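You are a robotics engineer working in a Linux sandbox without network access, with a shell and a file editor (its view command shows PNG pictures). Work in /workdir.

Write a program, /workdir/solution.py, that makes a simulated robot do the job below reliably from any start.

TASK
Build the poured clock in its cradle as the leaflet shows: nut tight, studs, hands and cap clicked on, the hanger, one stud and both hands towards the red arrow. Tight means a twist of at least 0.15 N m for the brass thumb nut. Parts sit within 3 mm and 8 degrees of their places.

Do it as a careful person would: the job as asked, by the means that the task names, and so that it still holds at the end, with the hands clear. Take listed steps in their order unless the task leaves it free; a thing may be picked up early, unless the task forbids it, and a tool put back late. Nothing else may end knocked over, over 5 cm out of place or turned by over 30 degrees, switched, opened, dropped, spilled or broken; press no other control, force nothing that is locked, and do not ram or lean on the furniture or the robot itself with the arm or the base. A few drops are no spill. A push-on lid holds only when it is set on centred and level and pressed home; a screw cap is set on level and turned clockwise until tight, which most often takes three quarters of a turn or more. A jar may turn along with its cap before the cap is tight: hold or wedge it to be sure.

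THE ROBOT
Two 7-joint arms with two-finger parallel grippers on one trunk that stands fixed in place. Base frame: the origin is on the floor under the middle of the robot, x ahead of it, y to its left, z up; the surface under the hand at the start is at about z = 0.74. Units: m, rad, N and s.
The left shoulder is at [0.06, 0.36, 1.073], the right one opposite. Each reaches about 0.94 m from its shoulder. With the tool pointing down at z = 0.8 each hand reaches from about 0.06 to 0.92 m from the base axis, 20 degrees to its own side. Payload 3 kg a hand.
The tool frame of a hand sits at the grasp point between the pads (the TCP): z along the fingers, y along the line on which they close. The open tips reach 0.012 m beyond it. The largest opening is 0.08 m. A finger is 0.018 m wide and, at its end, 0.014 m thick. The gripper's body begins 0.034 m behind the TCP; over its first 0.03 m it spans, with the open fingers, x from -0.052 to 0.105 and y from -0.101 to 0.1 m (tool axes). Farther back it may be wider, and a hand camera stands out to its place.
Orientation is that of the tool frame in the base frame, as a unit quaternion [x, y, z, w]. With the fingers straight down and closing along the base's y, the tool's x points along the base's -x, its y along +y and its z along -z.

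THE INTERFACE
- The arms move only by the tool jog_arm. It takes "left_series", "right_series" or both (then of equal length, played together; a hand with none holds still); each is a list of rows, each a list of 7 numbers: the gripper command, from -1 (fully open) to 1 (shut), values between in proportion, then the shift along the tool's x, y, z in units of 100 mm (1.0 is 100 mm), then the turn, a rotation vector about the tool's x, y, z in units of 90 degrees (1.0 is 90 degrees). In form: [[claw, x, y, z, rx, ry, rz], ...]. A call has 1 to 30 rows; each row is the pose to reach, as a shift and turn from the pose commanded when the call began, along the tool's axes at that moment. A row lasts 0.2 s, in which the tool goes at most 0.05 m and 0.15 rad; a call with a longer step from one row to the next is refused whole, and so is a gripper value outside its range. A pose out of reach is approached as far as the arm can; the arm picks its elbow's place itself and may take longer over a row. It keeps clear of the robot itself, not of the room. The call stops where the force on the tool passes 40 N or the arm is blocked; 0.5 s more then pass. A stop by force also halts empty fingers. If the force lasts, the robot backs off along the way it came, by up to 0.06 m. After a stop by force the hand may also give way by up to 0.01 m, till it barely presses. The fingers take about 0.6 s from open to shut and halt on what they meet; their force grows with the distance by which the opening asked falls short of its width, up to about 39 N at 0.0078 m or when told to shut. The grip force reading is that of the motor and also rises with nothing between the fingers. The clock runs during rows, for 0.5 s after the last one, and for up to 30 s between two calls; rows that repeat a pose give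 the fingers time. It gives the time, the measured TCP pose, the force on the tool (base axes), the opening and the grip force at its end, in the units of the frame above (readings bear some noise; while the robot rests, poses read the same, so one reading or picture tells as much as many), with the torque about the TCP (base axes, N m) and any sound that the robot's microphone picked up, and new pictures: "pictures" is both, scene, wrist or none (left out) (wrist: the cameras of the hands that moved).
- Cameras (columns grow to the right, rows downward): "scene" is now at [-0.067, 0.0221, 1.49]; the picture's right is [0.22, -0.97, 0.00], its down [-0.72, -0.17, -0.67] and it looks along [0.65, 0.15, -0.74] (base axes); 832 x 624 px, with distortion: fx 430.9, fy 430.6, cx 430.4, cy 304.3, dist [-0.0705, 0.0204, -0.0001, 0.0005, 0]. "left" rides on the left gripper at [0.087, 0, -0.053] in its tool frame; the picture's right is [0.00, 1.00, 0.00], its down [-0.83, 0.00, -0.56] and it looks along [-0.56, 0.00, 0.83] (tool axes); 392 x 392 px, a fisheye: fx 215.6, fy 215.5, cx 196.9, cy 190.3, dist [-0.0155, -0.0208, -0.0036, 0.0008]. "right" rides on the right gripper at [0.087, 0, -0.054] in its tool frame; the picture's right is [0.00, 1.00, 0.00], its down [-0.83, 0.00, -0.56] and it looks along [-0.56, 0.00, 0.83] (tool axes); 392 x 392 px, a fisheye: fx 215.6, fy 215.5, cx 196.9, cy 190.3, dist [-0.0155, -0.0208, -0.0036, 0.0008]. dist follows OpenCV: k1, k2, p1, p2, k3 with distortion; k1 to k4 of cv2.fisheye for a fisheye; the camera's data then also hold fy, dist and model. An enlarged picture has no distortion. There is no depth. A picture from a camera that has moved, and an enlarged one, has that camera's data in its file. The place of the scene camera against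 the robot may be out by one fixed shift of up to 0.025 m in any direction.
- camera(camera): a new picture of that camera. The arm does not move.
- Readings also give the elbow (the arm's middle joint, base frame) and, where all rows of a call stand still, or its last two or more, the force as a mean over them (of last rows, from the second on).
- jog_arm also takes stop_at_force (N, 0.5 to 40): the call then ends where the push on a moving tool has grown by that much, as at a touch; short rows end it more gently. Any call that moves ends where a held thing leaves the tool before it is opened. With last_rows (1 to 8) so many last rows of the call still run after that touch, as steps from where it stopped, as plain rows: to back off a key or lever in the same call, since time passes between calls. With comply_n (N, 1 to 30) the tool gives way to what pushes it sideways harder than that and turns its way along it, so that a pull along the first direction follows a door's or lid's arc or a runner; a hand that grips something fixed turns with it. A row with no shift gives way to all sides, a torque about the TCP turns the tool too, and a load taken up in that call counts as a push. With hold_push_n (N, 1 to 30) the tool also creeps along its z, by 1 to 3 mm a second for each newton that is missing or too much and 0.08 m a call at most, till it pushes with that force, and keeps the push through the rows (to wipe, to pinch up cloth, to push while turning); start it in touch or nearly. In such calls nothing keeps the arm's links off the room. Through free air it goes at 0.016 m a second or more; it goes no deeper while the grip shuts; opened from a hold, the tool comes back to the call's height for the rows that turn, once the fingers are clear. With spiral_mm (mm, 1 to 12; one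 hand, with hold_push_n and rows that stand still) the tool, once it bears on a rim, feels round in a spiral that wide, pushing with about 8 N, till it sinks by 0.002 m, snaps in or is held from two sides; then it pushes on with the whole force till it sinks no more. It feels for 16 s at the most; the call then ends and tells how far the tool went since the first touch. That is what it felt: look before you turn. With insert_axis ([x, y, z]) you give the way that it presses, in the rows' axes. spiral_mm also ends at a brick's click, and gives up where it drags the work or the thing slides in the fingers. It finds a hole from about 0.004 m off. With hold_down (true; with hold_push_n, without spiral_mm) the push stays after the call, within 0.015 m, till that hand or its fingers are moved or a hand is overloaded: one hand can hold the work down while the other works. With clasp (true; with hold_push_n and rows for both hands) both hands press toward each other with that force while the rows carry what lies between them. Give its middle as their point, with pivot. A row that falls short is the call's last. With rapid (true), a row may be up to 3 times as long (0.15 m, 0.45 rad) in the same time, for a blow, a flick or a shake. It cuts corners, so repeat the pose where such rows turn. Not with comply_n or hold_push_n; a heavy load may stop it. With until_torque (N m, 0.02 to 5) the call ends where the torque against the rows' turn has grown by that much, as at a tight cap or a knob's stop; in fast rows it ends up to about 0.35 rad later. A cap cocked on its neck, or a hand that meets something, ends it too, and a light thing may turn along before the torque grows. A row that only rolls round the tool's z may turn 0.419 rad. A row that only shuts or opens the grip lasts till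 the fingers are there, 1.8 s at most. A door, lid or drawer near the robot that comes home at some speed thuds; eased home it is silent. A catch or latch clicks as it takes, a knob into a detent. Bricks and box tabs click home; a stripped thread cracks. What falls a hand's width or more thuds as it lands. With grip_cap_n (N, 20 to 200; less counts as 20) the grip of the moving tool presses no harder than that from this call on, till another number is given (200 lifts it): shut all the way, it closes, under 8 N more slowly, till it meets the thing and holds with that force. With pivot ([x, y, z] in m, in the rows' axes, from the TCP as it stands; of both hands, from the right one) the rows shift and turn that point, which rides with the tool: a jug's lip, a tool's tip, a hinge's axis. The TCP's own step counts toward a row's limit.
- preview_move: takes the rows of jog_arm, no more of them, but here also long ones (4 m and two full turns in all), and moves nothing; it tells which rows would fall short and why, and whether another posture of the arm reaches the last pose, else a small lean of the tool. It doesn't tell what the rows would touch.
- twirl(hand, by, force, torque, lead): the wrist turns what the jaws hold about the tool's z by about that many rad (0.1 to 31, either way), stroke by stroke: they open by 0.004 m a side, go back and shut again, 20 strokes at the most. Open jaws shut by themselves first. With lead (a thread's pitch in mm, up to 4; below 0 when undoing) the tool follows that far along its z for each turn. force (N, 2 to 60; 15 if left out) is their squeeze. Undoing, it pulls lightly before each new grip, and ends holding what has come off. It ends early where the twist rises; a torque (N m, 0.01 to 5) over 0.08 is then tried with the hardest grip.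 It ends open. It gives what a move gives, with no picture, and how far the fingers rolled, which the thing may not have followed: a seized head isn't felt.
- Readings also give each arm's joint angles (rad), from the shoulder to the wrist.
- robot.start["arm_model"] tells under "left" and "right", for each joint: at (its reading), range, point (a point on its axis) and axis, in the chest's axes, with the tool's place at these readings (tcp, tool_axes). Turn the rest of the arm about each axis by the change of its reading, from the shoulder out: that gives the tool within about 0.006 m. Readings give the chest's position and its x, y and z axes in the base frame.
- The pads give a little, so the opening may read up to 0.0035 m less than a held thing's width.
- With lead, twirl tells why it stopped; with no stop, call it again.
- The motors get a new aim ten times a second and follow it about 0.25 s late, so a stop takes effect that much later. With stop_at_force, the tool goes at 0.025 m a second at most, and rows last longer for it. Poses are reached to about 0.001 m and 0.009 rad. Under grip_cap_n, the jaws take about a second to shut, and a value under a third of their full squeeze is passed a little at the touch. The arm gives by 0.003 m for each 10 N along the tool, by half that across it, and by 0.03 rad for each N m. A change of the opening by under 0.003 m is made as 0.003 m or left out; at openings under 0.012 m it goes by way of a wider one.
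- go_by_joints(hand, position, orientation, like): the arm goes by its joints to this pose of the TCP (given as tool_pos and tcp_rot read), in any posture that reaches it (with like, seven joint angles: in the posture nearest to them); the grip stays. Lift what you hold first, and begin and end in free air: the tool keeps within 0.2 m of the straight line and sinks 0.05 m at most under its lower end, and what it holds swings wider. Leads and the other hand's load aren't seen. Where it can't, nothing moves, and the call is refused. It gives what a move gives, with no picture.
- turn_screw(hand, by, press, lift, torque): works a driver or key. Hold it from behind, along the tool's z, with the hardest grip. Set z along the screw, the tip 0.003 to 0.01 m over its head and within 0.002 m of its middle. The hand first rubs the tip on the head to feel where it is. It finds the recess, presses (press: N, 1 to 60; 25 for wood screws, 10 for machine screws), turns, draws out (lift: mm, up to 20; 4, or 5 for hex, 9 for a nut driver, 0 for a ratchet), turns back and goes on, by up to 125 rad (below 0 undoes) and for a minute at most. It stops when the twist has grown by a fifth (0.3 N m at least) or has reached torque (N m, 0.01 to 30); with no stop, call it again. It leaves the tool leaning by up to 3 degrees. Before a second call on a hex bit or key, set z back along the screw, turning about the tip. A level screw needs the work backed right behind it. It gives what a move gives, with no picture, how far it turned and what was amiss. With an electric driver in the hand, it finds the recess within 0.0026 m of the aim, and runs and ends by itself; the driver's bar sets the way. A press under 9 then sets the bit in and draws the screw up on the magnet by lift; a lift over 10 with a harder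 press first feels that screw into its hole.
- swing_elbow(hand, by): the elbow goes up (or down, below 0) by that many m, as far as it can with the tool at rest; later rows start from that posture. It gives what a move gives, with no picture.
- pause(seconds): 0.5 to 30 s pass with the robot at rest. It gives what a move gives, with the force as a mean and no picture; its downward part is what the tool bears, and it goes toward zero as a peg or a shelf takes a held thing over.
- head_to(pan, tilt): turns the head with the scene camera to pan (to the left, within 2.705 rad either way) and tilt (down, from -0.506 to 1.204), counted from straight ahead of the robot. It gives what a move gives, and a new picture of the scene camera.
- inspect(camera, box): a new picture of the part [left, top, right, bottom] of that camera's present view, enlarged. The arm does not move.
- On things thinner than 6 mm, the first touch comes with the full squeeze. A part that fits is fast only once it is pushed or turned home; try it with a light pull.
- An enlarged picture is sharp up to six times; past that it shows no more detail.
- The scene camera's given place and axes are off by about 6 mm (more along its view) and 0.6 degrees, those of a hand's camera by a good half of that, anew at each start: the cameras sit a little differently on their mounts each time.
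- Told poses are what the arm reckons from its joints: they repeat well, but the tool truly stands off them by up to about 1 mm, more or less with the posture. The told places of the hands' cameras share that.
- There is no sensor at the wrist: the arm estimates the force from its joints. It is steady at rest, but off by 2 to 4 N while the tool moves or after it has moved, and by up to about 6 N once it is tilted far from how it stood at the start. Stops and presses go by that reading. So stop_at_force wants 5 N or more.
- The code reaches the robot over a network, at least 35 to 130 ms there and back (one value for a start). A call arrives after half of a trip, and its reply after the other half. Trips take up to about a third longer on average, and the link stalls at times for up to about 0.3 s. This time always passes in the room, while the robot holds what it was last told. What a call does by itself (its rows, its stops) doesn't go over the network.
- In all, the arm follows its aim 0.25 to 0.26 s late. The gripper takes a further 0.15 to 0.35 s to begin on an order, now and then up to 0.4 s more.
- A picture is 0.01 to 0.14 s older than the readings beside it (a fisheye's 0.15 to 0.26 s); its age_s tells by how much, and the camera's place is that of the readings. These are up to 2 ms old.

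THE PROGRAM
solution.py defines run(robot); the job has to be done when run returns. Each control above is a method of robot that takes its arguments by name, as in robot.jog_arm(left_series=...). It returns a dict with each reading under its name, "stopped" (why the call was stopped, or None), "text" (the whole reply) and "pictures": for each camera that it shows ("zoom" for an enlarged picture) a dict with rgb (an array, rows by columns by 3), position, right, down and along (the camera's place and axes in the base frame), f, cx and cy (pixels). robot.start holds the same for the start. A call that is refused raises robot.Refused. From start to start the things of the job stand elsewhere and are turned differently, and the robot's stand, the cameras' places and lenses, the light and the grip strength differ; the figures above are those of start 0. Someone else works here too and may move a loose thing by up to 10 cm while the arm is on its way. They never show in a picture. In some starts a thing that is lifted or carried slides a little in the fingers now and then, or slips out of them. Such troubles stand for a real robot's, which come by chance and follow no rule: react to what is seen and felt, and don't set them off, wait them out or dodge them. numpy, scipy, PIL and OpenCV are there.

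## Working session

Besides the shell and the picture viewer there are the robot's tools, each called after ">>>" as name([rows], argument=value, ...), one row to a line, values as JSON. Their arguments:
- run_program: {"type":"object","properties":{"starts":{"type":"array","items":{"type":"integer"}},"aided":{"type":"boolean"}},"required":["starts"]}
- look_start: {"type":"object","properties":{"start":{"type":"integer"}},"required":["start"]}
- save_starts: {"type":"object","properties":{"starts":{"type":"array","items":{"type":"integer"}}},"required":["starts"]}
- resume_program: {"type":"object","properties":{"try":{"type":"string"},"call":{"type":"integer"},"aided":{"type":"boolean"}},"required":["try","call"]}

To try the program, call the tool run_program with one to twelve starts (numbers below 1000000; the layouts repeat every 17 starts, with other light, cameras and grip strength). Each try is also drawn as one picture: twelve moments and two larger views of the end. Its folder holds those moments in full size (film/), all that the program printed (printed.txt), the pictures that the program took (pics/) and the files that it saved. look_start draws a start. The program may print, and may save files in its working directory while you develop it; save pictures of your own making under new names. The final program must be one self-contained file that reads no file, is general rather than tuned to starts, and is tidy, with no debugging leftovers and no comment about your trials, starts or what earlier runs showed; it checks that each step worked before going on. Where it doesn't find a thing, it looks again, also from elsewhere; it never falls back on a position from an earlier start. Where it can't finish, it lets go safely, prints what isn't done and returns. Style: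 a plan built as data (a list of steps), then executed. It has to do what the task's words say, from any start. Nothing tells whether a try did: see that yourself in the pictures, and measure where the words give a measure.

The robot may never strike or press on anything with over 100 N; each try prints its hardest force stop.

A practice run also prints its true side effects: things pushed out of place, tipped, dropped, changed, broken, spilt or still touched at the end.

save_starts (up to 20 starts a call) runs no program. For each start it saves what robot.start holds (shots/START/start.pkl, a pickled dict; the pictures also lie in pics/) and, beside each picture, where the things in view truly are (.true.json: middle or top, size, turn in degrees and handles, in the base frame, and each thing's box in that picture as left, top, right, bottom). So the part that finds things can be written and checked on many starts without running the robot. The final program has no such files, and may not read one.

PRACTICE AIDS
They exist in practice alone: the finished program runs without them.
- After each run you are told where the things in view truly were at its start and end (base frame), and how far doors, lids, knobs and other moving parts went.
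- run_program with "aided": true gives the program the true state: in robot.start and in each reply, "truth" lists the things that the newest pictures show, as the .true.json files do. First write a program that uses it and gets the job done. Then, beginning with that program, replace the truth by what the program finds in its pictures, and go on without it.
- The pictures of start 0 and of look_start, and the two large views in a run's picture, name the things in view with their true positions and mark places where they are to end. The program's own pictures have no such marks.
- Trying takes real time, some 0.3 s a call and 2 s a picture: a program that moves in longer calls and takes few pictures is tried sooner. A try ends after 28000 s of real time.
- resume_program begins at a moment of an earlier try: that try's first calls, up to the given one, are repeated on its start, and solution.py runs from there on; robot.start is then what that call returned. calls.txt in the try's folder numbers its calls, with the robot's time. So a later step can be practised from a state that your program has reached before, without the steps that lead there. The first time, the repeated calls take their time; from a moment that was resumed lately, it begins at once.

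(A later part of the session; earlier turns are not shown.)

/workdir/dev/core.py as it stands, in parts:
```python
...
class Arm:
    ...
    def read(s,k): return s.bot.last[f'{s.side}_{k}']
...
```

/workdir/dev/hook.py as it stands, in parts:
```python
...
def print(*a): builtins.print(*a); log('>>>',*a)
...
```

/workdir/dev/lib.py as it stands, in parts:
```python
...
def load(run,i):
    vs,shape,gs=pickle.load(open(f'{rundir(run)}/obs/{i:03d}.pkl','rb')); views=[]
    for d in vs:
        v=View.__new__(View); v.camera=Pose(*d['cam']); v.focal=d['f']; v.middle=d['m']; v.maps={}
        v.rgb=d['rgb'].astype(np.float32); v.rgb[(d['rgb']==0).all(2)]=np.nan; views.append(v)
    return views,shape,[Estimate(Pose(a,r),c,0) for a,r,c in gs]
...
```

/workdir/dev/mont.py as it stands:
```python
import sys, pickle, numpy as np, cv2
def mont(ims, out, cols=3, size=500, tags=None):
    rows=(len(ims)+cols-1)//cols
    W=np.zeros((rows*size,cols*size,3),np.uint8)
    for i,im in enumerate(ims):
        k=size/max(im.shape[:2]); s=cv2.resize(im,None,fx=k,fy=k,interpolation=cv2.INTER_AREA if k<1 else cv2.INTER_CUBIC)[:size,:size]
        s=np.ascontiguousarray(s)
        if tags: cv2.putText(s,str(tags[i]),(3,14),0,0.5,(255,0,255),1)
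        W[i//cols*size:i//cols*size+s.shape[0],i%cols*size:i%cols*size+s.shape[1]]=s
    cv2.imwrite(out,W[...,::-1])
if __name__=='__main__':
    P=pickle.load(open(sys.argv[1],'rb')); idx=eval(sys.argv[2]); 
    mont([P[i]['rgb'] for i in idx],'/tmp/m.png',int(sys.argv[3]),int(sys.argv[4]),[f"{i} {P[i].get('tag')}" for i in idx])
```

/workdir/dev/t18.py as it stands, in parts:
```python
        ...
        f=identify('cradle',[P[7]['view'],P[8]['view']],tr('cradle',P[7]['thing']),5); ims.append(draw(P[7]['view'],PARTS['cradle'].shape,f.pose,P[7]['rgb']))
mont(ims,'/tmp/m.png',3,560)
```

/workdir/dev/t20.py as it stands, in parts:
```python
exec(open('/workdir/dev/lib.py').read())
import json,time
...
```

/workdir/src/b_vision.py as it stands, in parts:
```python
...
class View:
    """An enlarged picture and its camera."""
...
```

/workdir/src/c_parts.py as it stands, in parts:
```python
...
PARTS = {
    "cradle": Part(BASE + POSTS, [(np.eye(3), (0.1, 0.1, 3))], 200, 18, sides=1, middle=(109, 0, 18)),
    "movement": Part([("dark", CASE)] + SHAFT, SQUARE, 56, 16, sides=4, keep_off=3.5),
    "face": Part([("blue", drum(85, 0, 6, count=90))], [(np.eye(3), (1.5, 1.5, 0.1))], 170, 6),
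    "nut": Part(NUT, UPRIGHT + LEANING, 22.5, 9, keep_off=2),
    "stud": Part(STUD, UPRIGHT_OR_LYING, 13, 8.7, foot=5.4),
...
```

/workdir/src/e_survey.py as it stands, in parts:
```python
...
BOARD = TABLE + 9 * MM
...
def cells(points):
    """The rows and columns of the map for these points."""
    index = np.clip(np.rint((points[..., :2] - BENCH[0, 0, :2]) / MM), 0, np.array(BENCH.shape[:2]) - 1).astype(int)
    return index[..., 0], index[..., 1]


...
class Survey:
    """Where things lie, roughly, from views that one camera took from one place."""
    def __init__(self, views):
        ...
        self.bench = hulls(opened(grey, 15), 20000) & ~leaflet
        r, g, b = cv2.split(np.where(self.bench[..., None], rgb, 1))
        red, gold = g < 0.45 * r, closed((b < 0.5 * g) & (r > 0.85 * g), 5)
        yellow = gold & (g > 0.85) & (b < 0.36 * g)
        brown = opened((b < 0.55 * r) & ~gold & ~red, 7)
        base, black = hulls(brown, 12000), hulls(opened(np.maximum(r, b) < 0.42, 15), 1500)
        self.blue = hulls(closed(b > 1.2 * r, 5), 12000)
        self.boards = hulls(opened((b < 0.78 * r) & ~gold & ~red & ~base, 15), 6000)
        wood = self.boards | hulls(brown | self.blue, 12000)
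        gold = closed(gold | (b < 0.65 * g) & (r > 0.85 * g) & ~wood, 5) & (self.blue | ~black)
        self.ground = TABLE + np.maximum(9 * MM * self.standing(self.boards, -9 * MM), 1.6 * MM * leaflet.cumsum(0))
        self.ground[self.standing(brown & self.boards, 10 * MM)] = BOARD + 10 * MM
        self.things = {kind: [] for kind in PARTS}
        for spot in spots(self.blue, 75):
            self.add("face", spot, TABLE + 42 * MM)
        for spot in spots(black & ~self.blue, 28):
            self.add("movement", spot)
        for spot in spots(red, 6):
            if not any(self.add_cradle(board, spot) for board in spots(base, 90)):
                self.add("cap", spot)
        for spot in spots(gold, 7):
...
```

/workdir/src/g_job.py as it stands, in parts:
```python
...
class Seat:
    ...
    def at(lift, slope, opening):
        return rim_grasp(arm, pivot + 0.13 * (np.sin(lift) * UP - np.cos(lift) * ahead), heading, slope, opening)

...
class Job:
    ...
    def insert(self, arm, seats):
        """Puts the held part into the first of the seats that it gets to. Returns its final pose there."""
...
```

```bash
cd /workdir; cat > /tmp/t.py <<'E'
exec(open('/workdir/dev/lib.py').read())
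import json
src=open('/workdir/src/e_survey.py').read().replace("        self.things = {kind","        self.L=dict(locals())\n        self.things = {kind"); exec(src)
def pic(f):
    d=json.load(open(f[:-4]+'.json')); d['rgb']=cv2.imread(f)[...,::-1]; return d
rows=[]
for n,k,c in ((1,311,(680,150)),(2,223,(760,70))):
    S=Survey([View(pic(f'/workdir/runs/035_start{n}/pics/{i:03d}_zoom.png')) for i in (k,k+1)]); L=S.L
    r0,c0=c[0]-270,c[1]+660; cut=lambda a:a[r0-150:r0+150,c0-150:c0+150][::-1,::-1]
    rgb=L['rgb']; r,g,b=L['r'],L['g'],L['b']
    rows+=[(np.nan_to_num(cut(rgb))*130).clip(0,255).astype(np.uint8)]+[np.dstack([cut(L[m])*255 for m in ms]).astype(np.uint8) for ms in (('brown','blue','gold'),('wood','base','boards'))]+[cv2.applyColorMap((np.nan_to_num(cut(b/g))*255).clip(0,255).astype(np.uint8),cv2.COLORMAP_TURBO)[...,::-1]]
    for p in S.things['stud']+S.things['nut']:
        i,j=cells(S.eye+(p(PARTS['stud'].middle)-S.eye)*(S.eye[2]-BOARD)/(S.eye[2]-p(PARTS['stud'].middle)[2])); print((p.at*1000).round(),rgb[i-2:i+3,j-2:j+3].mean((0,1)))
mont(rows,'/tmp/m.png',4,450)
E
python3 /tmp/t.py
```

```text
Traceback (most recent call last):
  File "/tmp/t.py", line 11, in <module>
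    rows+=[(np.nan_to_num(cut(rgb))*130).clip(0,255).astype(np.uint8)]+[np.dstack([cut(L[m])*255 for m in ms]).astype(np.uint8) for ms in (('brown','blue','gold'),('wood','base','boards'))]+[cv2.applyColorMap((np.nan_to_num(cut(b/g))*255).clip(0,255).astype(np.uint8),cv2.COLORMAP_TURBO)[...,::-1]]
                                                                                       ~^^^
KeyError: 'blue'
```

View /tmp/m.png

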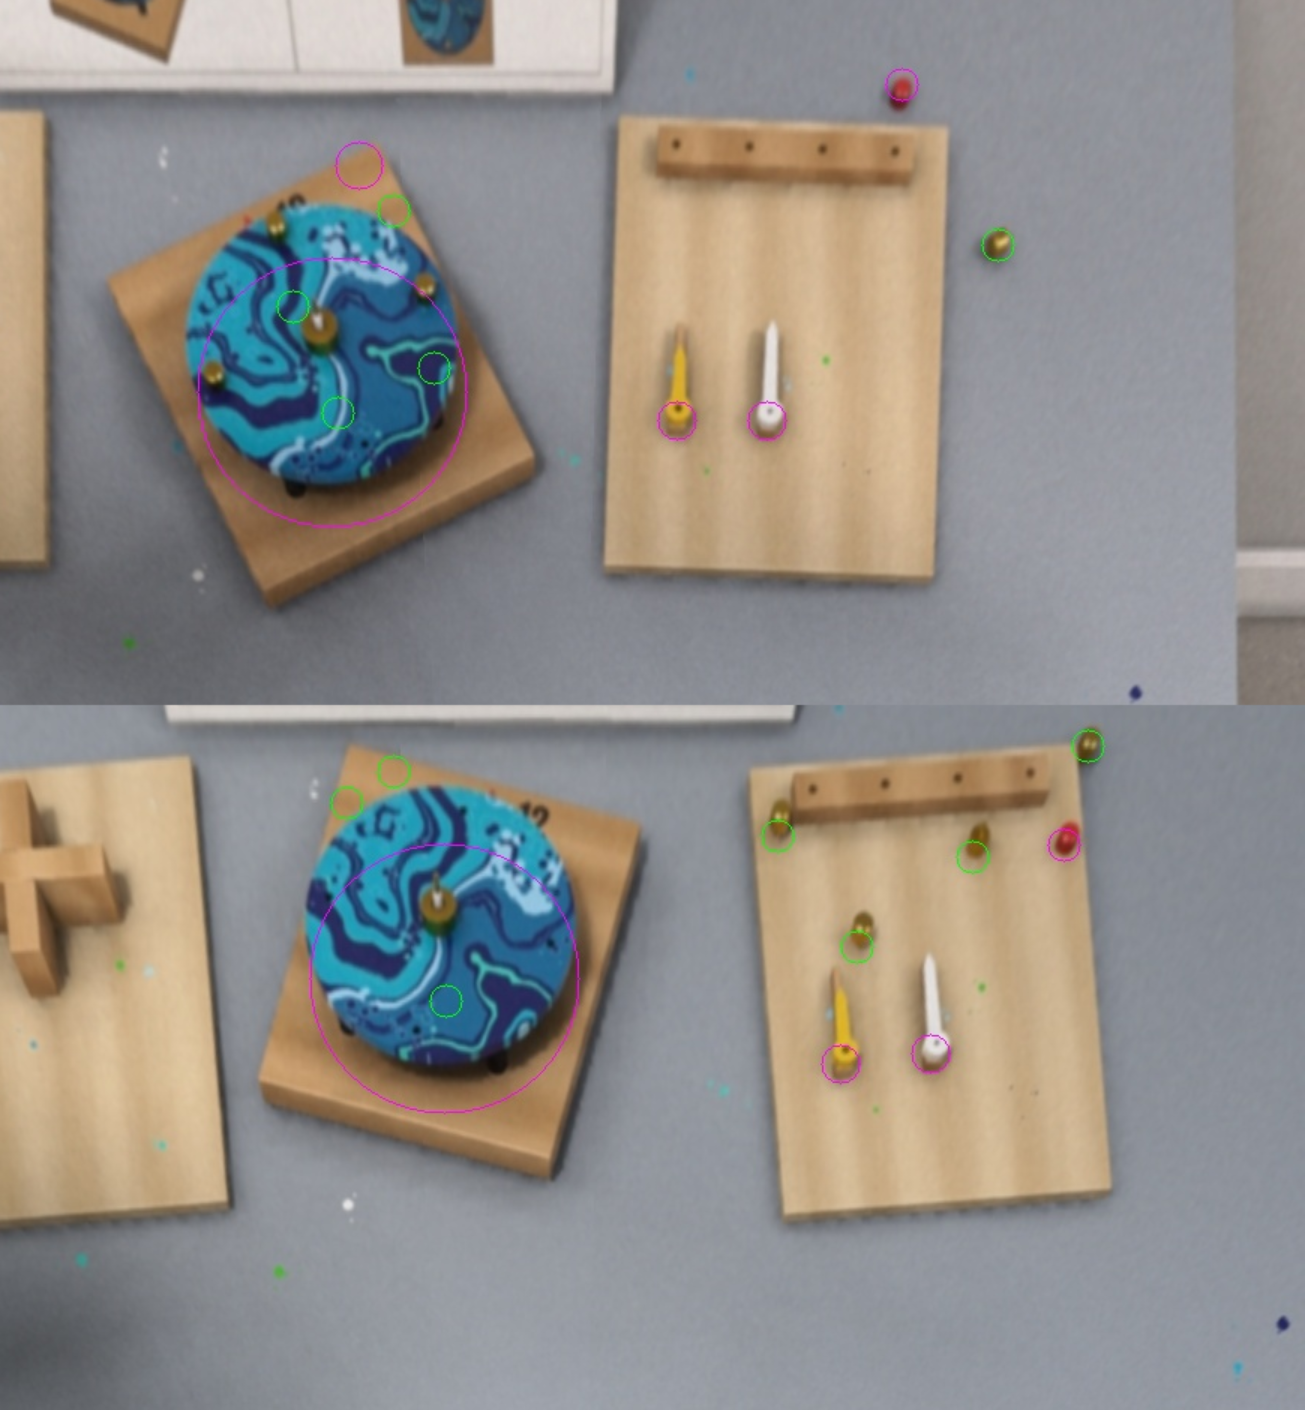

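```bash
cd /workdir; sed -i 's/hulls(brown | self.blue, 12000)/hulls(closed(brown | self.blue, 9), 12000)/' src/e_survey.py; cat > /tmp/t.py <<'E'
exec(open('/workdir/dev/lib.py').read())
import json
def pic(f):
    d=json.load(open(f[:-4]+'.json')); d['rgb']=cv2.imread(f)[...,::-1]; return d
for n,ks in ((1,(8,97,219,311,441)),(2,(8,96,174,223,288))):
    for k in ks:
        S=Survey([View(pic(f'/workdir/runs/035_start{n}/pics/{i:03d}_zoom.png')) for i in (k,k+1)])
        print(k,' '.join(f"{k[:3]}:{len(v)}" for k,v in S.things.items() if v),[(p.at[:2]*1000).round().astype(int).tolist() for p in S.things['stud']])
E
python3 /tmp/t.py; SAVE=1 dev/mk 10 4
```

```text
8 cra:1 mov:1 fac:1 nut:1 stu:4 yel:1 whi:1 cap:1 [[733, -295], [613, -249], [717, -217], [695, -48]]
97 fac:1 nut:1 stu:4 yel:1 whi:1 cap:1 [[733, -295], [613, -249], [717, -217], [694, -48]]
219 fac:1 stu:5 yel:1 whi:1 cap:1 [[623, 150], [733, -295], [613, -249], [694, -48], [717, -217]]
311 fac:1 stu:3 yel:1 whi:1 cap:1 [[622, 149], [733, -295], [717, -217]]
441 fac:1 stu:1 whi:2 cap:1 [[622, 149]]
8 cra:1 mov:1 fac:1 nut:1 stu:4 yel:1 whi:1 cap:1 [[818, -177], [801, -309], [742, -230], [877, -389]]
96 fac:1 nut:1 stu:4 yel:1 whi:1 cap:1 [[818, -177], [801, -309], [741, -230], [877, -389]]
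174 fac:1 stu:5 yel:1 whi:1 cap:1 [[818, -177], [801, -309], [707, 50], [741, -230], [877, -389]]
223 fac:1 stu:4 yel:1 whi:1 cap:1 [[818, -177], [801, -309], [707, 50], [877, -389]]
288 fac:1 stu:4 yel:1 whi:1 cap:1 [[706, 51], [865, -383], [459, -22], [458, -143]]
```

>>> run_program(starts=[2,0,3,8], aided=true)

```text
start 2: the program ran to its end; ended at 1089 s after 465 calls; force stops 0; side effects: none; picture: runs/038_start2/film.png
truly, at the start (base frame, m): clock cradle middle [0.724, 0.07, 0.763], turned -105.0 degrees; black clock movement middle [0.605, 0.279, 0.773], turned 65.0 degrees; poured clock face middle [0.76, 0.345, 0.782], turned -85.0 degrees; brass thumb nut middle [0.632, -0.375, 0.75], turned -14.0 degrees; brass hour stud middle [0.741, -0.201, 0.756], turned 4.0 degrees; brass hour stud middle [0.803, -0.28, 0.756], turned -124.0 degrees; brass hour stud middle [0.815, -0.148, 0.756], turned -149.0 degrees; brass hour stud middle [0.874, -0.356, 0.747], turned -89.0 degrees; short yellow hand middle [0.675, -0.188, 0.759], turned -86.0 degrees; long white hand middle [0.689, -0.248, 0.759], turned -86.0 degrees; red centre cap middle [0.806, -0.34, 0.753], turned -164.0 degrees; clock hand board middle [0.718, -0.25, 0.749], turned -86.0 degrees; clock face board middle [0.71, 0.341, 0.759], turned -85.0 degrees
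truly, at the end (base frame, m): clock cradle middle [0.725, 0.07, 0.763], turned -105.0 degrees; black clock movement middle [0.719, 0.071, 0.794], turned -105.0 degrees; poured clock face middle [0.711, 0.074, 0.789], turned -104.0 degrees; brass thumb nut middle [0.711, 0.074, 0.796], turned -93.0 degrees; brass hour stud middle [0.78, 0.057, 0.794], turned 19.0 degrees; brass hour stud middle [0.694, 0.005, 0.794], turned -76.0 degrees; brass hour stud middle [0.728, 0.143, 0.794], turned -87.0 degrees; brass hour stud middle [0.642, 0.091, 0.794], turned -57.0 degrees; short yellow hand middle [0.728, 0.068, 0.805], turned -107.0 degrees; long white hand middle [0.689, -0.247, 0.759], turned -86.0 degrees; red centre cap middle [0.806, -0.34, 0.753], turned -164.0 degrees
yellow hand clicked on, to the arrow: the yellow hand is not in its place
yellow hand clicked on, to the arrow: the yellow hand is not in its place
yellow hand clicked on, to the arrow: the yellow hand is not where it was seen
yellow hand clicked on, to the arrow: the yellow hand is not where it was seen
Not done: yellow hand clicked on, to the arrow; white hand clicked on, to the arrow; cap clicked on

start 0: the program ran to its end; ended at 1107 s after 479 calls; force stops 0; side effects: none; picture: runs/038_start0/film.png
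truly, at the start (base frame, m): clock cradle middle [0.697, 0.156, 0.763], turned 82.0 degrees; black clock movement middle [0.519, 0.473, 0.773], turned 141.0 degrees; poured clock face middle [0.715, 0.483, 0.782], turned -91.0 degrees; brass thumb nut middle [0.518, -0.181, 0.749], turned -162.0 degrees; brass hour stud middle [0.682, -0.274, 0.747], turned 53.0 degrees; brass hour stud middle [0.643, -0.219, 0.756], turned 173.0 degrees; brass hour stud middle [0.749, -0.214, 0.756], turned 124.0 degrees; brass hour stud middle [0.65, -0.114, 0.756], turned -118.0 degrees; short yellow hand middle [0.64, -0.085, 0.759], turned -90.0 degrees; long white hand middle [0.649, -0.145, 0.759], turned -90.0 degrees; red centre cap middle [0.696, -0.203, 0.753], turned -131.0 degrees; clock face board middle [0.665, 0.485, 0.759], turned -91.0 degrees; clock hand board middle [0.678, -0.15, 0.749], turned -90.0 degrees
truly, at the end (base frame, m): clock cradle middle [0.697, 0.157, 0.763], turned 82.0 degrees; black clock movement middle [0.703, 0.155, 0.794], turned 82.0 degrees; poured clock face middle [0.712, 0.155, 0.789], turned -96.0 degrees; brass thumb nut middle [0.712, 0.154, 0.796], turned 157.0 degrees; brass hour stud middle [0.705, 0.084, 0.794], turned 2.0 degrees; brass hour stud middle [0.719, 0.225, 0.794], turned -63.0 degrees; brass hour stud middle [0.642, 0.162, 0.794], turned 148.0 degrees; brass hour stud middle [0.783, 0.147, 0.794], turned -47.0 degrees; short yellow hand middle [0.694, 0.157, 0.805], turned 80.0 degrees; long white hand middle [0.685, 0.158, 0.811], turned 82.0 degrees; red centre cap middle [0.712, 0.154, 0.818], turned -108.0 degrees; clock face board middle [0.665, 0.485, 0.759], turned -91.0 degrees
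second stud clicked in: the stud is not where it was seen
The clock is built.

start 3: the program ran to its end; ended at 928 s after 403 calls; force stops 0; side effects: none; picture: runs/038_start3/film.png
truly, at the start (base frame, m): clock cradle middle [0.678, 0.0, 0.763], turned -90.0 degrees; black clock movement middle [0.503, 0.188, 0.769], turned 115.0 degrees; poured clock face middle [0.728, 0.3, 0.782], turned -90.0 degrees; brass thumb nut middle [0.567, -0.256, 0.753], turned 158.0 degrees; brass hour stud middle [0.761, -0.281, 0.756], turned -11.0 degrees; brass hour stud middle [0.815, -0.264, 0.756], turned -17.0 degrees; brass hour stud middle [0.695, -0.299, 0.756], turned 93.0 degrees; brass hour stud middle [0.683, -0.198, 0.756], turned -173.0 degrees; short yellow hand middle [0.633, -0.233, 0.759], turned -98.0 degrees; long white hand middle [0.634, -0.294, 0.759], turned -98.0 degrees; red centre cap middle [0.735, -0.32, 0.753], turned -162.0 degrees; clock face board middle [0.678, 0.3, 0.759], turned -90.0 degrees; clock leaflet middle [0.947, 0.016, 0.873], turned -89.0 degrees; clock hand board middle [0.662, -0.303, 0.749], turned -98.0 degrees
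truly, at the end (base frame, m): clock cradle middle [0.678, 0.0, 0.763], turned -90.0 degrees; black clock movement middle [0.672, 0.0, 0.794], turned -90.0 degrees; poured clock face middle [0.663, 0.001, 0.789], turned -92.0 degrees; brass thumb nut middle [0.663, 0.0, 0.796], turned 152.0 degrees; brass hour stud middle [0.665, 0.072, 0.794], turned 18.0 degrees; brass hour stud middle [0.661, -0.07, 0.794], turned 14.0 degrees; brass hour stud middle [0.734, -0.001, 0.794], turned 120.0 degrees; brass hour stud middle [0.713, -0.119, 0.746], turned -151.0 degrees; short yellow hand middle [0.633, -0.233, 0.759], turned -98.0 degrees; long white hand middle [0.634, -0.294, 0.759], turned -98.0 degrees; red centre cap middle [0.735, -0.32, 0.753], turned -162.0 degrees
first stud clicked in: the right arm was stopped: stopped in row 11 (right hand): the held thing left the tool; the commanded pose is now the measured one
first stud clicked in: the stud is not where it was seen
second stud clicked in: the stud is not where it was seen
third stud clicked in: the stud is not where it was seen
fourth stud clicked in: the stud is not where it was seen
fourth stud clicked in: the stud is not where it was seen
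fourth stud clicked in: the stud is not where it was seen
fourth stud clicked in: the stud is not where it was seen
Not done: fourth stud clicked in; yellow hand clicked on, to the arrow; white hand clicked on, to the arrow; cap clicked on

start 8: the program ran to its end; ended at 156 s after 81 calls; force stops 0; side effects: none; picture: runs/038_start8/film.png
truly, at the start (base frame, m): clock cradle middle [0.756, 0.108, 0.763], turned -14.0 degrees; black clock movement middle [0.503, 0.332, 0.768], turned 131.0 degrees; poured clock face middle [0.745, 0.414, 0.782], turned -96.0 degrees; brass thumb nut middle [0.592, -0.136, 0.753], turned -121.0 degrees; brass hour stud middle [0.701, -0.089, 0.756], turned -61.0 degrees; brass hour stud middle [0.863, -0.103, 0.756], turned -124.0 degrees; brass hour stud middle [0.781, -0.284, 0.756], turned 47.0 degrees; short yellow hand middle [0.681, -0.124, 0.759], turned -89.0 degrees; long white hand middle [0.691, -0.184, 0.759], turned -89.0 degrees; red centre cap middle [0.752, -0.148, 0.753], turned 152.0 degrees; clock hand board middle [0.72, -0.189, 0.749], turned -89.0 degrees; clock face board middle [0.695, 0.42, 0.759], turned -96.0 degrees
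truly, at the end (base frame, m): clock cradle middle [0.756, 0.108, 0.763], turned -14.0 degrees; black clock movement middle [0.753, 0.102, 0.794], turned -14.0 degrees; poured clock face middle [0.745, 0.414, 0.782], turned -96.0 degrees; brass thumb nut middle [0.592, -0.136, 0.753], turned -121.0 degrees; brass hour stud middle [0.701, -0.089, 0.756], turned -61.0 degrees; brass hour stud middle [0.781, -0.284, 0.756], turned 47.0 degrees; brass hour stud middle [0.898, -0.134, 0.747], turned 165.0 degrees; short yellow hand middle [0.681, -0.124, 0.759], turned -89.0 degrees; long white hand middle [0.691, -0.184, 0.759], turned -89.0 degrees; red centre cap middle [0.752, -0.148, 0.753], turned 152.0 degrees
face over the shaft: there is no way to handle the face
face over the shaft: there is no way to handle the face
face over the shaft: there is no way to handle the face
face over the shaft: there is no way to handle the face
Not done: face over the shaft; nut tight, a stud hole to the arrow; first stud clicked in; second stud clicked in; third stud clicked in; fourth stud clicked in; yellow hand clicked on, to the arrow; white hand clicked on, to the arrow; cap clicked on
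```

```bash
cd /workdir; X="press<\|survey" dev/lg 038_start2 8; echo; grep -h ">>>\|ident.* s0\.[0-5]\|=== step\|!!" runs/038_start[03]/log.txt | cut -c1-200; X="press<\|lower<" dev/lg 038_start3 4 4 | head -30
```

```text
=== step 8 at call 353 real 838s: yellow hand clicked on, to the arrow
 obs85 ident s0.94 [657.2 -189.6 757.4] y4.3 t0.3 d[-2.9 1.5 0.4] || yellow[675, -188, 759]y4t0 white[689, -247, 759]y4t0
 route 0.2s right cost 1.47 mid [2,0,10] pick [658.4 -189.5 769.6] hd 4 ln -5 rl 0 place [711.2 73.3 817.4] hd -15 ln -5 rl 0
 obs87 sight<pick s0.91 [657.5 -190.7 757.5] y4.3 t1.1 d[0.3 -1.1 0.1] || yellow[675, -188, 759]y4t0 white[689, -247, 759]y4t0
 obs88 sight<pick s0.72 [657.6 -189.4 756.9] y4.2 t1.5 d[0.1 1.3 0.6] || yellow[675, -188, 759]y4t0 white[689, -247, 759]y4t0
369 892s lower<pick r [658.5 -189,776.6] hd 4 ln -5 rl 0 F[2,2,0] w26.1 
370 894s lower<pick r [658.8 -189.3 768.6] hd 4 ln -5 rl 0 F[0,2,-1] w26.1 
 obs89 load<sight s0.88 [2.1 0.2 11.3] y-178.8 t174.9 d[0.1 0.2 0.3]
 obs90 sight<insert s0.84 [710,73,804.5] y-15.4 t0.0 d[0,0.5 0.7] || nut[711, 75, 796]y-3t0 movement[720, 72, 794]y-15t0
 obs91 load<sight s0.68 [2.1 0.3 11.6] y-178.5 t175.0 d[0,0.2 0.3]
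 obs92 sight<insert s0.80 [710.7 74.8 803.7] y-15.5 t0.0 d[0.6 1.8 0.8] || nut[711, 75, 796]y-3t0 movement[720, 72, 794]y-15t0
377 906s insert<seat_part r [711.2 74.3 831.3] hd -14 ln -5 rl 0 F[3,1,-1] w14.9 
378 908s lower<insert r [712.3 74.4 824,] hd -14 ln -5 rl 0 F[1,1,0] w14.9 TOUCH
380 910s insert<seat_part r [710.5 74.4 832.1] hd -14 ln -5 rl 0 F[1,2,-2] w14.9 
381 911s lower<insert r [710.3 74.9 828.9] hd -14 ln -5 rl 0 F[-1,1,-2] w14.9 TOUCH
383 913s insert<seat_part r [712.2 73.7 831.4] hd -14 ln -5 rl 0 F[-1,2,-3] w14.9 
384 916s lower<insert r [712.9 74.1 819.2] hd -14 ln -5 rl 0 F[2,2,1] w14.9 stopped in row 11 (right hand): the force on the tool change 
386 918s insert<seat_part r [711.4 73.3 831.9] hd -14 ln -5 rl 0 F[0,2,-1] w14.9 
387 920s lower<insert r [711.3 73.2 815.8] hd -14 ln -5 rl 0 F[0,3,-1] w14.9 
 obs93 glance<click_on s0.57 [706.2 75.8 804.4] y-29.2 t0.3 d[-4.4 1,0.1] || nut[711, 74, 796]y-3t0 face[711, 74, 789]y-14t0
>>> yellow hand clicked on, to the arrow: the yellow hand is not in its place
 obs94 ident s0.53 [708.8 72.9 805.1] y-31.1 t5.2 d[-1.3 0.7 0.2] || nut[711, 74, 796]y-3t0 movement[719, 71, 794]y-15t0
 obs96 ident s0.63 [709.8 73.7 803.3] y-33.1 t1.2 d[-6,2,3.3] || nut[711, 74, 796]y-3t0 movement[719, 71, 794]y-15t0
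 route 0.3s left cost 3.13 mid [0,0,11] pick [710,73.5 814.8] hd -33 ln 1 rl 0 place [710.1 73.6 818.3] hd -15 ln 0 rl 0
 obs98 sight<pick s0.62 [709.5 73.5 804.4] y-32.8 t2.7 d[0.2 0.2 1.1] || nut[711, 74, 796]y-3t0 movement[719, 71, 794]y-15t0
 obs99 sight<pick s0.56 [710.4 74,804,] y-32.2 t4.0 d[0.8 0.5 0.4] || nut[711, 74, 796]y-3t0 movement[719, 71, 794]y-15t0
421 995s lower<pick l [711.2 73.8 824.6] hd -33 ln 1 rl 0 F[0,-1,0] w26.1 
422 997s lower<pick l [710.9 73.5 816.9] hd -33 ln 1 rl 0 F[0,-2,0] w26.1 
 obs100 load<sight s0.79 [0.2 0.3 12.4] y-179.5 t176.3 d[0.2 0.3 0.6]
 obs101 sight<insert s0.82 [709.8 71.9 804.1] y-15.5 t0.0 d[0.3 -1.6 0.3] || nut[711, 74, 796]y-3t0 movement[719, 71, 794]y-15t0
 obs102 load<sight s0.70 [0.2 0.4 12.6] y-179.3 t176.9 d[0,0.1 0.2]
 obs103 sight<insert s0.60 [710.2 73.5 803.1] y-15.5 t0.0 d[0.4 1.6 -1,] || nut[711, 74, 796]y-3t0 movement[719, 71, 794]y-15t0
429 1009s insert<seat_part l [710.3 73.4 832.3] hd -15 ln -3 rl 0 F[0,0,0] w14.9 
430 1012s lower<insert l [710.2 73.3 816.6] hd -15 ln -3 rl 0 F[0,0,1] w14.9 
 obs104 glance<click_on s0.55 [705.4 74.4 804.2] y-14.4 t0.4 d[-4.9 0.9 0.3] || nut[711, 74, 796]y-3t0 face[711, 74, 789]y-14t0
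>>> yellow hand clicked on, to the arrow: the yellow hand is not in its place
 obs105 ident s0.37 [707.1 75.2 804.7] y-16.3 t1.9 d[-3,1.7 0.5] || nut[711, 74, 796]y-3t0 face[711, 74, 789]y-14t0
 obs107 ident s0.52 [707.4 75,804.5] y-15.8 t1.4 d[-7.6 2.1 4.5] || nut[711, 74, 796]y-3t0 face[711, 74, 789]y-14t0
>>> yellow hand clicked on, to the arrow: the yellow hand is not where it was seen
 obs109 ident s0.58 [706.8 74.4 802.8] y-17.1 t0.4 d[-9.1 1.4 2.8] || nut[711, 74, 796]y-3t0 face[711, 74, 789]y-14t0
>>> yellow hand clicked on, to the arrow: the yellow hand is not where it was seen
>>> Not done: yellow hand clicked on, to the arrow; white hand clicked on, to the arrow; cap clicked on
=== end at call 465 real 1019s

=== step 0 at call 0 real 0s: look over the bench
=== step 1 at call 15 real 27s: movement into the nest, hanger to the arrow
=== step 2 at call 44 real 77s: face over the shaft
=== step 3 at call 73 real 145s: nut tight, a stud hole to the arrow
=== step 4 at call 175 real 531s: first stud clicked in
=== step 5 at call 220 real 613s: second stud clicked in
   obs53 identify<measure s0.43 [ 642.4 -219.5  756.1] yaw -0.0 tilt 0.1 d[-0.1 -1.2  1.7] || cap[696, -203, 753]y-41t0 stud[682, -274, 747]y143t0
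>>> second stud clicked in: the stud is not where it was seen
=== step 6 at call 272 real 709s: third stud clicked in
=== step 7 at call 312 real 777s: fourth stud clicked in
=== step 8 at call 353 real 839s: yellow hand clicked on, to the arrow
=== step 9 at call 394 real 913s: white hand clicked on, to the arrow
=== step 10 at call 436 real 986s: cap clicked on
>>> The clock is built.
=== step 0 at call 0 real 0s: look over the bench
=== step 1 at call 16 real 29s: movement into the nest, hanger to the arrow
=== step 2 at call 60 real 106s: face over the shaft
=== step 3 at call 93 real 186s: nut tight, a stud hole to the arrow
=== step 4 at call 179 real 546s: first stud clicked in
   !! stopped in row 11 (right hand): the held thing left the tool; the commanded pose is now the measured one
>>> first stud clicked in: the right arm was stopped: stopped in row 11 (right hand): the held thing left the tool; the commanded pose is now the measured one
   obs46 identify<measure s0.45 [ 712.  -122.5  746.6] yaw -0.0 tilt 0.4 d[ 3.8 -3.6  1.2] || stud[713, -119, 746]y-61t48 cradle[678, 0, 763]y0t0
   obs48 identify<measure s0.45 [ 712.  -122.4  754.6] yaw -0.0 tilt 179.3 d[ 0.   0.  -0.8] || stud[713, -119, 746]y-61t48 cradle[678, 0, 763]y0t0
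>>> first stud clicked in: the stud is not where it was seen
=== step 5 at call 253 real 665s: second stud clicked in
   obs59 identify<measure s0.40 [ 711.  -118.4  746.5] yaw -60.4 tilt 89.9 d[1.8 1.5 1.1] || stud[713, -119, 746]y-61t48 cradle[678, 0, 763]y0t0
>>> second stud clicked in: the stud is not where it was seen
=== step 6 at call 306 real 752s: third stud clicked in
   obs70 identify<measure s0.41 [ 711.3 -118.3  745.8] yaw -66.9 tilt 89.9 d[4.1 1.6 0.4] || stud[713, -119, 746]y-61t48 cradle[678, 0, 763]y0t0
>>> third stud clicked in: the stud is not where it was seen
=== step 7 at call 356 real 824s: fourth stud clicked in
   obs81 identify<measure s0.42 [ 711.  -118.1  746.1] yaw -62.0 tilt 89.9 d[1.8 1.7 0.7] || stud[713, -119, 746]y-61t48 stud[661, -70, 794]y104t0
>>> fourth stud clicked in: the stud is not where it was seen
   obs83 identify<measure s0.47 [ 712.1 -122.1  745.6] yaw -0.0 tilt 0.3 d[ 2.9 -2.2  0.2] || stud[713, -119, 746]y-61t48 stud[661, -70, 794]y104t0
   obs85 identify<measure s0.46 [ 712.2 -122.   753.5] yaw -0.0 tilt 179.5 d[ 0.   0.1 -0.8] || stud[713, -119, 746]y-61t48 stud[661, -70, 794]y104t0
>>> fourth stud clicked in: the stud is not where it was seen
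   obs87 identify<measure s0.47 [ 712.1 -118.1  743.6] yaw 111.6 tilt 90.0 d[ 2.9  1.8 -1.8] || stud[713, -119, 746]y-61t48 stud[661, -70, 794]y104t0
>>> fourth stud clicked in: the stud is not where it was seen
   obs89 identify<measure s0.48 [ 711.1 -118.1  745.8] yaw -62.6 tilt 89.9 d[1.9 1.8 0.4] || stud[713, -119, 746]y-61t48 stud[661, -70, 794]y104t0
>>> fourth stud clicked in: the stud is not where it was seen
>>> Not done: fourth stud clicked in; yellow hand clicked on, to the arrow; white hand clicked on, to the arrow; cap clicked on
=== step 4 at call 179 real 546s: first stud clicked in
 survey fac:[669 0] stu:[760 -280],[655 -1],[692 -297],[811 -263],[680 -199] yel:[616 -231] whi:[610 -291] cap:[732 -319]
 obs42 ident s0.87 [682,-198.4 754.2] y0.0 t0.1 d[1.9 0.2 0.2] || stud[683, -198, 756]y-83t0 yellow[633, -233, 759]y-8t0
 route 0.5s right cost 0.08 mid [0,0,9] pick [682,-198.4 767.8] hd 15 ln 0 rl 0 place [732.7 0.9 807.5] hd 29 ln 0 rl 0
 obs44 sight<pick s0.89 [682.4 -199.3 754.7] y0.0 t0.1 d[0.3 0.8 0.5] || stud[683, -198, 756]y-83t0 yellow[633, -233, 759]y-8t0
 obs45 sight<pick s0.77 [681.9 -198.6 754.5] y0.0 t0.1 d[0.4 0.6 0.2] || stud[683, -198, 756]y-83t0 yellow[633, -233, 759]y-8t0
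 !! stopped in row 11 (right hand): the held thing left the tool; the commanded pose is now the measured one
>>> first stud clicked in: the right arm was stopped: stopped in row 11 (right hand): the held thing left the tool; the commanded pose is now the meas
 survey fac:[669 0] stu:[761 -280],[655 0],[708 -119],[693 -297],[811 -263] yel:[617 -231] whi:[611 -291] cap:[733 -319]
 obs46 ident s0.45 [712,-122.5 746.6] y0.0 t0.4 d[3.8 -3.6 1.2] || stud[713, -119, 746]y-61t48 cradle[678, 0, 763]y0t0
 obs48 ident s0.45 [712,-122.4 754.6] y0.0 t179.3 d[0,0,0.8] || stud[713, -119, 746]y-61t48 cradle[678, 0, 763]y0t0
>>> first stud clicked in: the stud is not where it was seen
 survey fac:[669 0] stu:[761 -280],[655 0],[708 -119],[692 -297],[811 -263] yel:[617 -231] whi:[611 -291] cap:[733 -319]
 obs50 ident s0.86 [694,-298.4 754.2] y0.0 t0.1 d[2.1 -1.1 0.2] || stud[695, -299, 756]y-177t0 cap[735, -320, 753]y-72t0
 route 0.4s right cost 0.08 mid [0,0,9] pick [694.1 -298.4 767.8] hd 0 ln 0 rl 0 place [732.7 0.9 807.5] hd 29 ln 0 rl 0
 obs52 sight<pick s0.93 [694.3 -299.2 754.5] y0.0 t0.1 d[0.3 0.9 0.3] || stud[695, -299, 756]y-177t0 cap[735, -320, 753]y-72t0
 obs53 sight<pick s0.87 [694,-298.5 754.3] y0.0 t0.1 d[0.3 0.8 0.2] || stud[695, -299, 756]y-177t0 cap[735, -320, 753]y-72t0
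 obs54 load<sight s0.86 [0.1 0,13.3] y-180.0 t179.3 d[0.1 0,0.1]
 obs55 sight<insert s0.81 [733.7 -1.5 792.1] y0.6 t0.0 d[0.9 0.6 0.8] || stud[733, -1, 818]y-68t2 movement[673, 0, 794]y1t0
 obs56 load<sight s0.82 [0.1 0.1 13.1] y-180.0 t178.1 d[0.2 0.1 0.2]
 obs57 sight<insert s0.83 [733.4 0.9 791.6] y0.5 t0.0 d[0.3 0.6 0.6] || stud[734, -1, 807]y-148t1 movement[673, 0, 794]y1t0
234 611s insert<seat_part r [734.1 -1,813.9] hd 30 ln 2 rl 0 F[0,-2,1] w11.7 
237 615s insert<seat_part r [733.1 -1.2 813.4] hd 30 ln 2 rl 0 F[1,0,1] w11.7 
 obs58 glance<click_on s0.71 [732.9 -2,793.3] y0.6 t0.1 d[0.5 -1.2 0.2] || stud[734, -1, 795]y-147t0 movement[672, 0, 794]y1t0
=== step 5 at call 253 real 665s: second stud clicked in
```

```bash
cd /workdir; python3 - <<'E'
import sys,cv2; sys.path.insert(0,'dev')
from mont import mont
L=[('2',i) for i in (90,92,93,94,95,104,105,106)]+[('0',53),('0',54),('3',46),('3',47)]
mont([cv2.imread(f'runs/038_start{n}/obs/{i:03d}.jpg')[...,::-1] for n,i in L],'/tmp/m.png',4,450)
E
```

```text
(no output)
```

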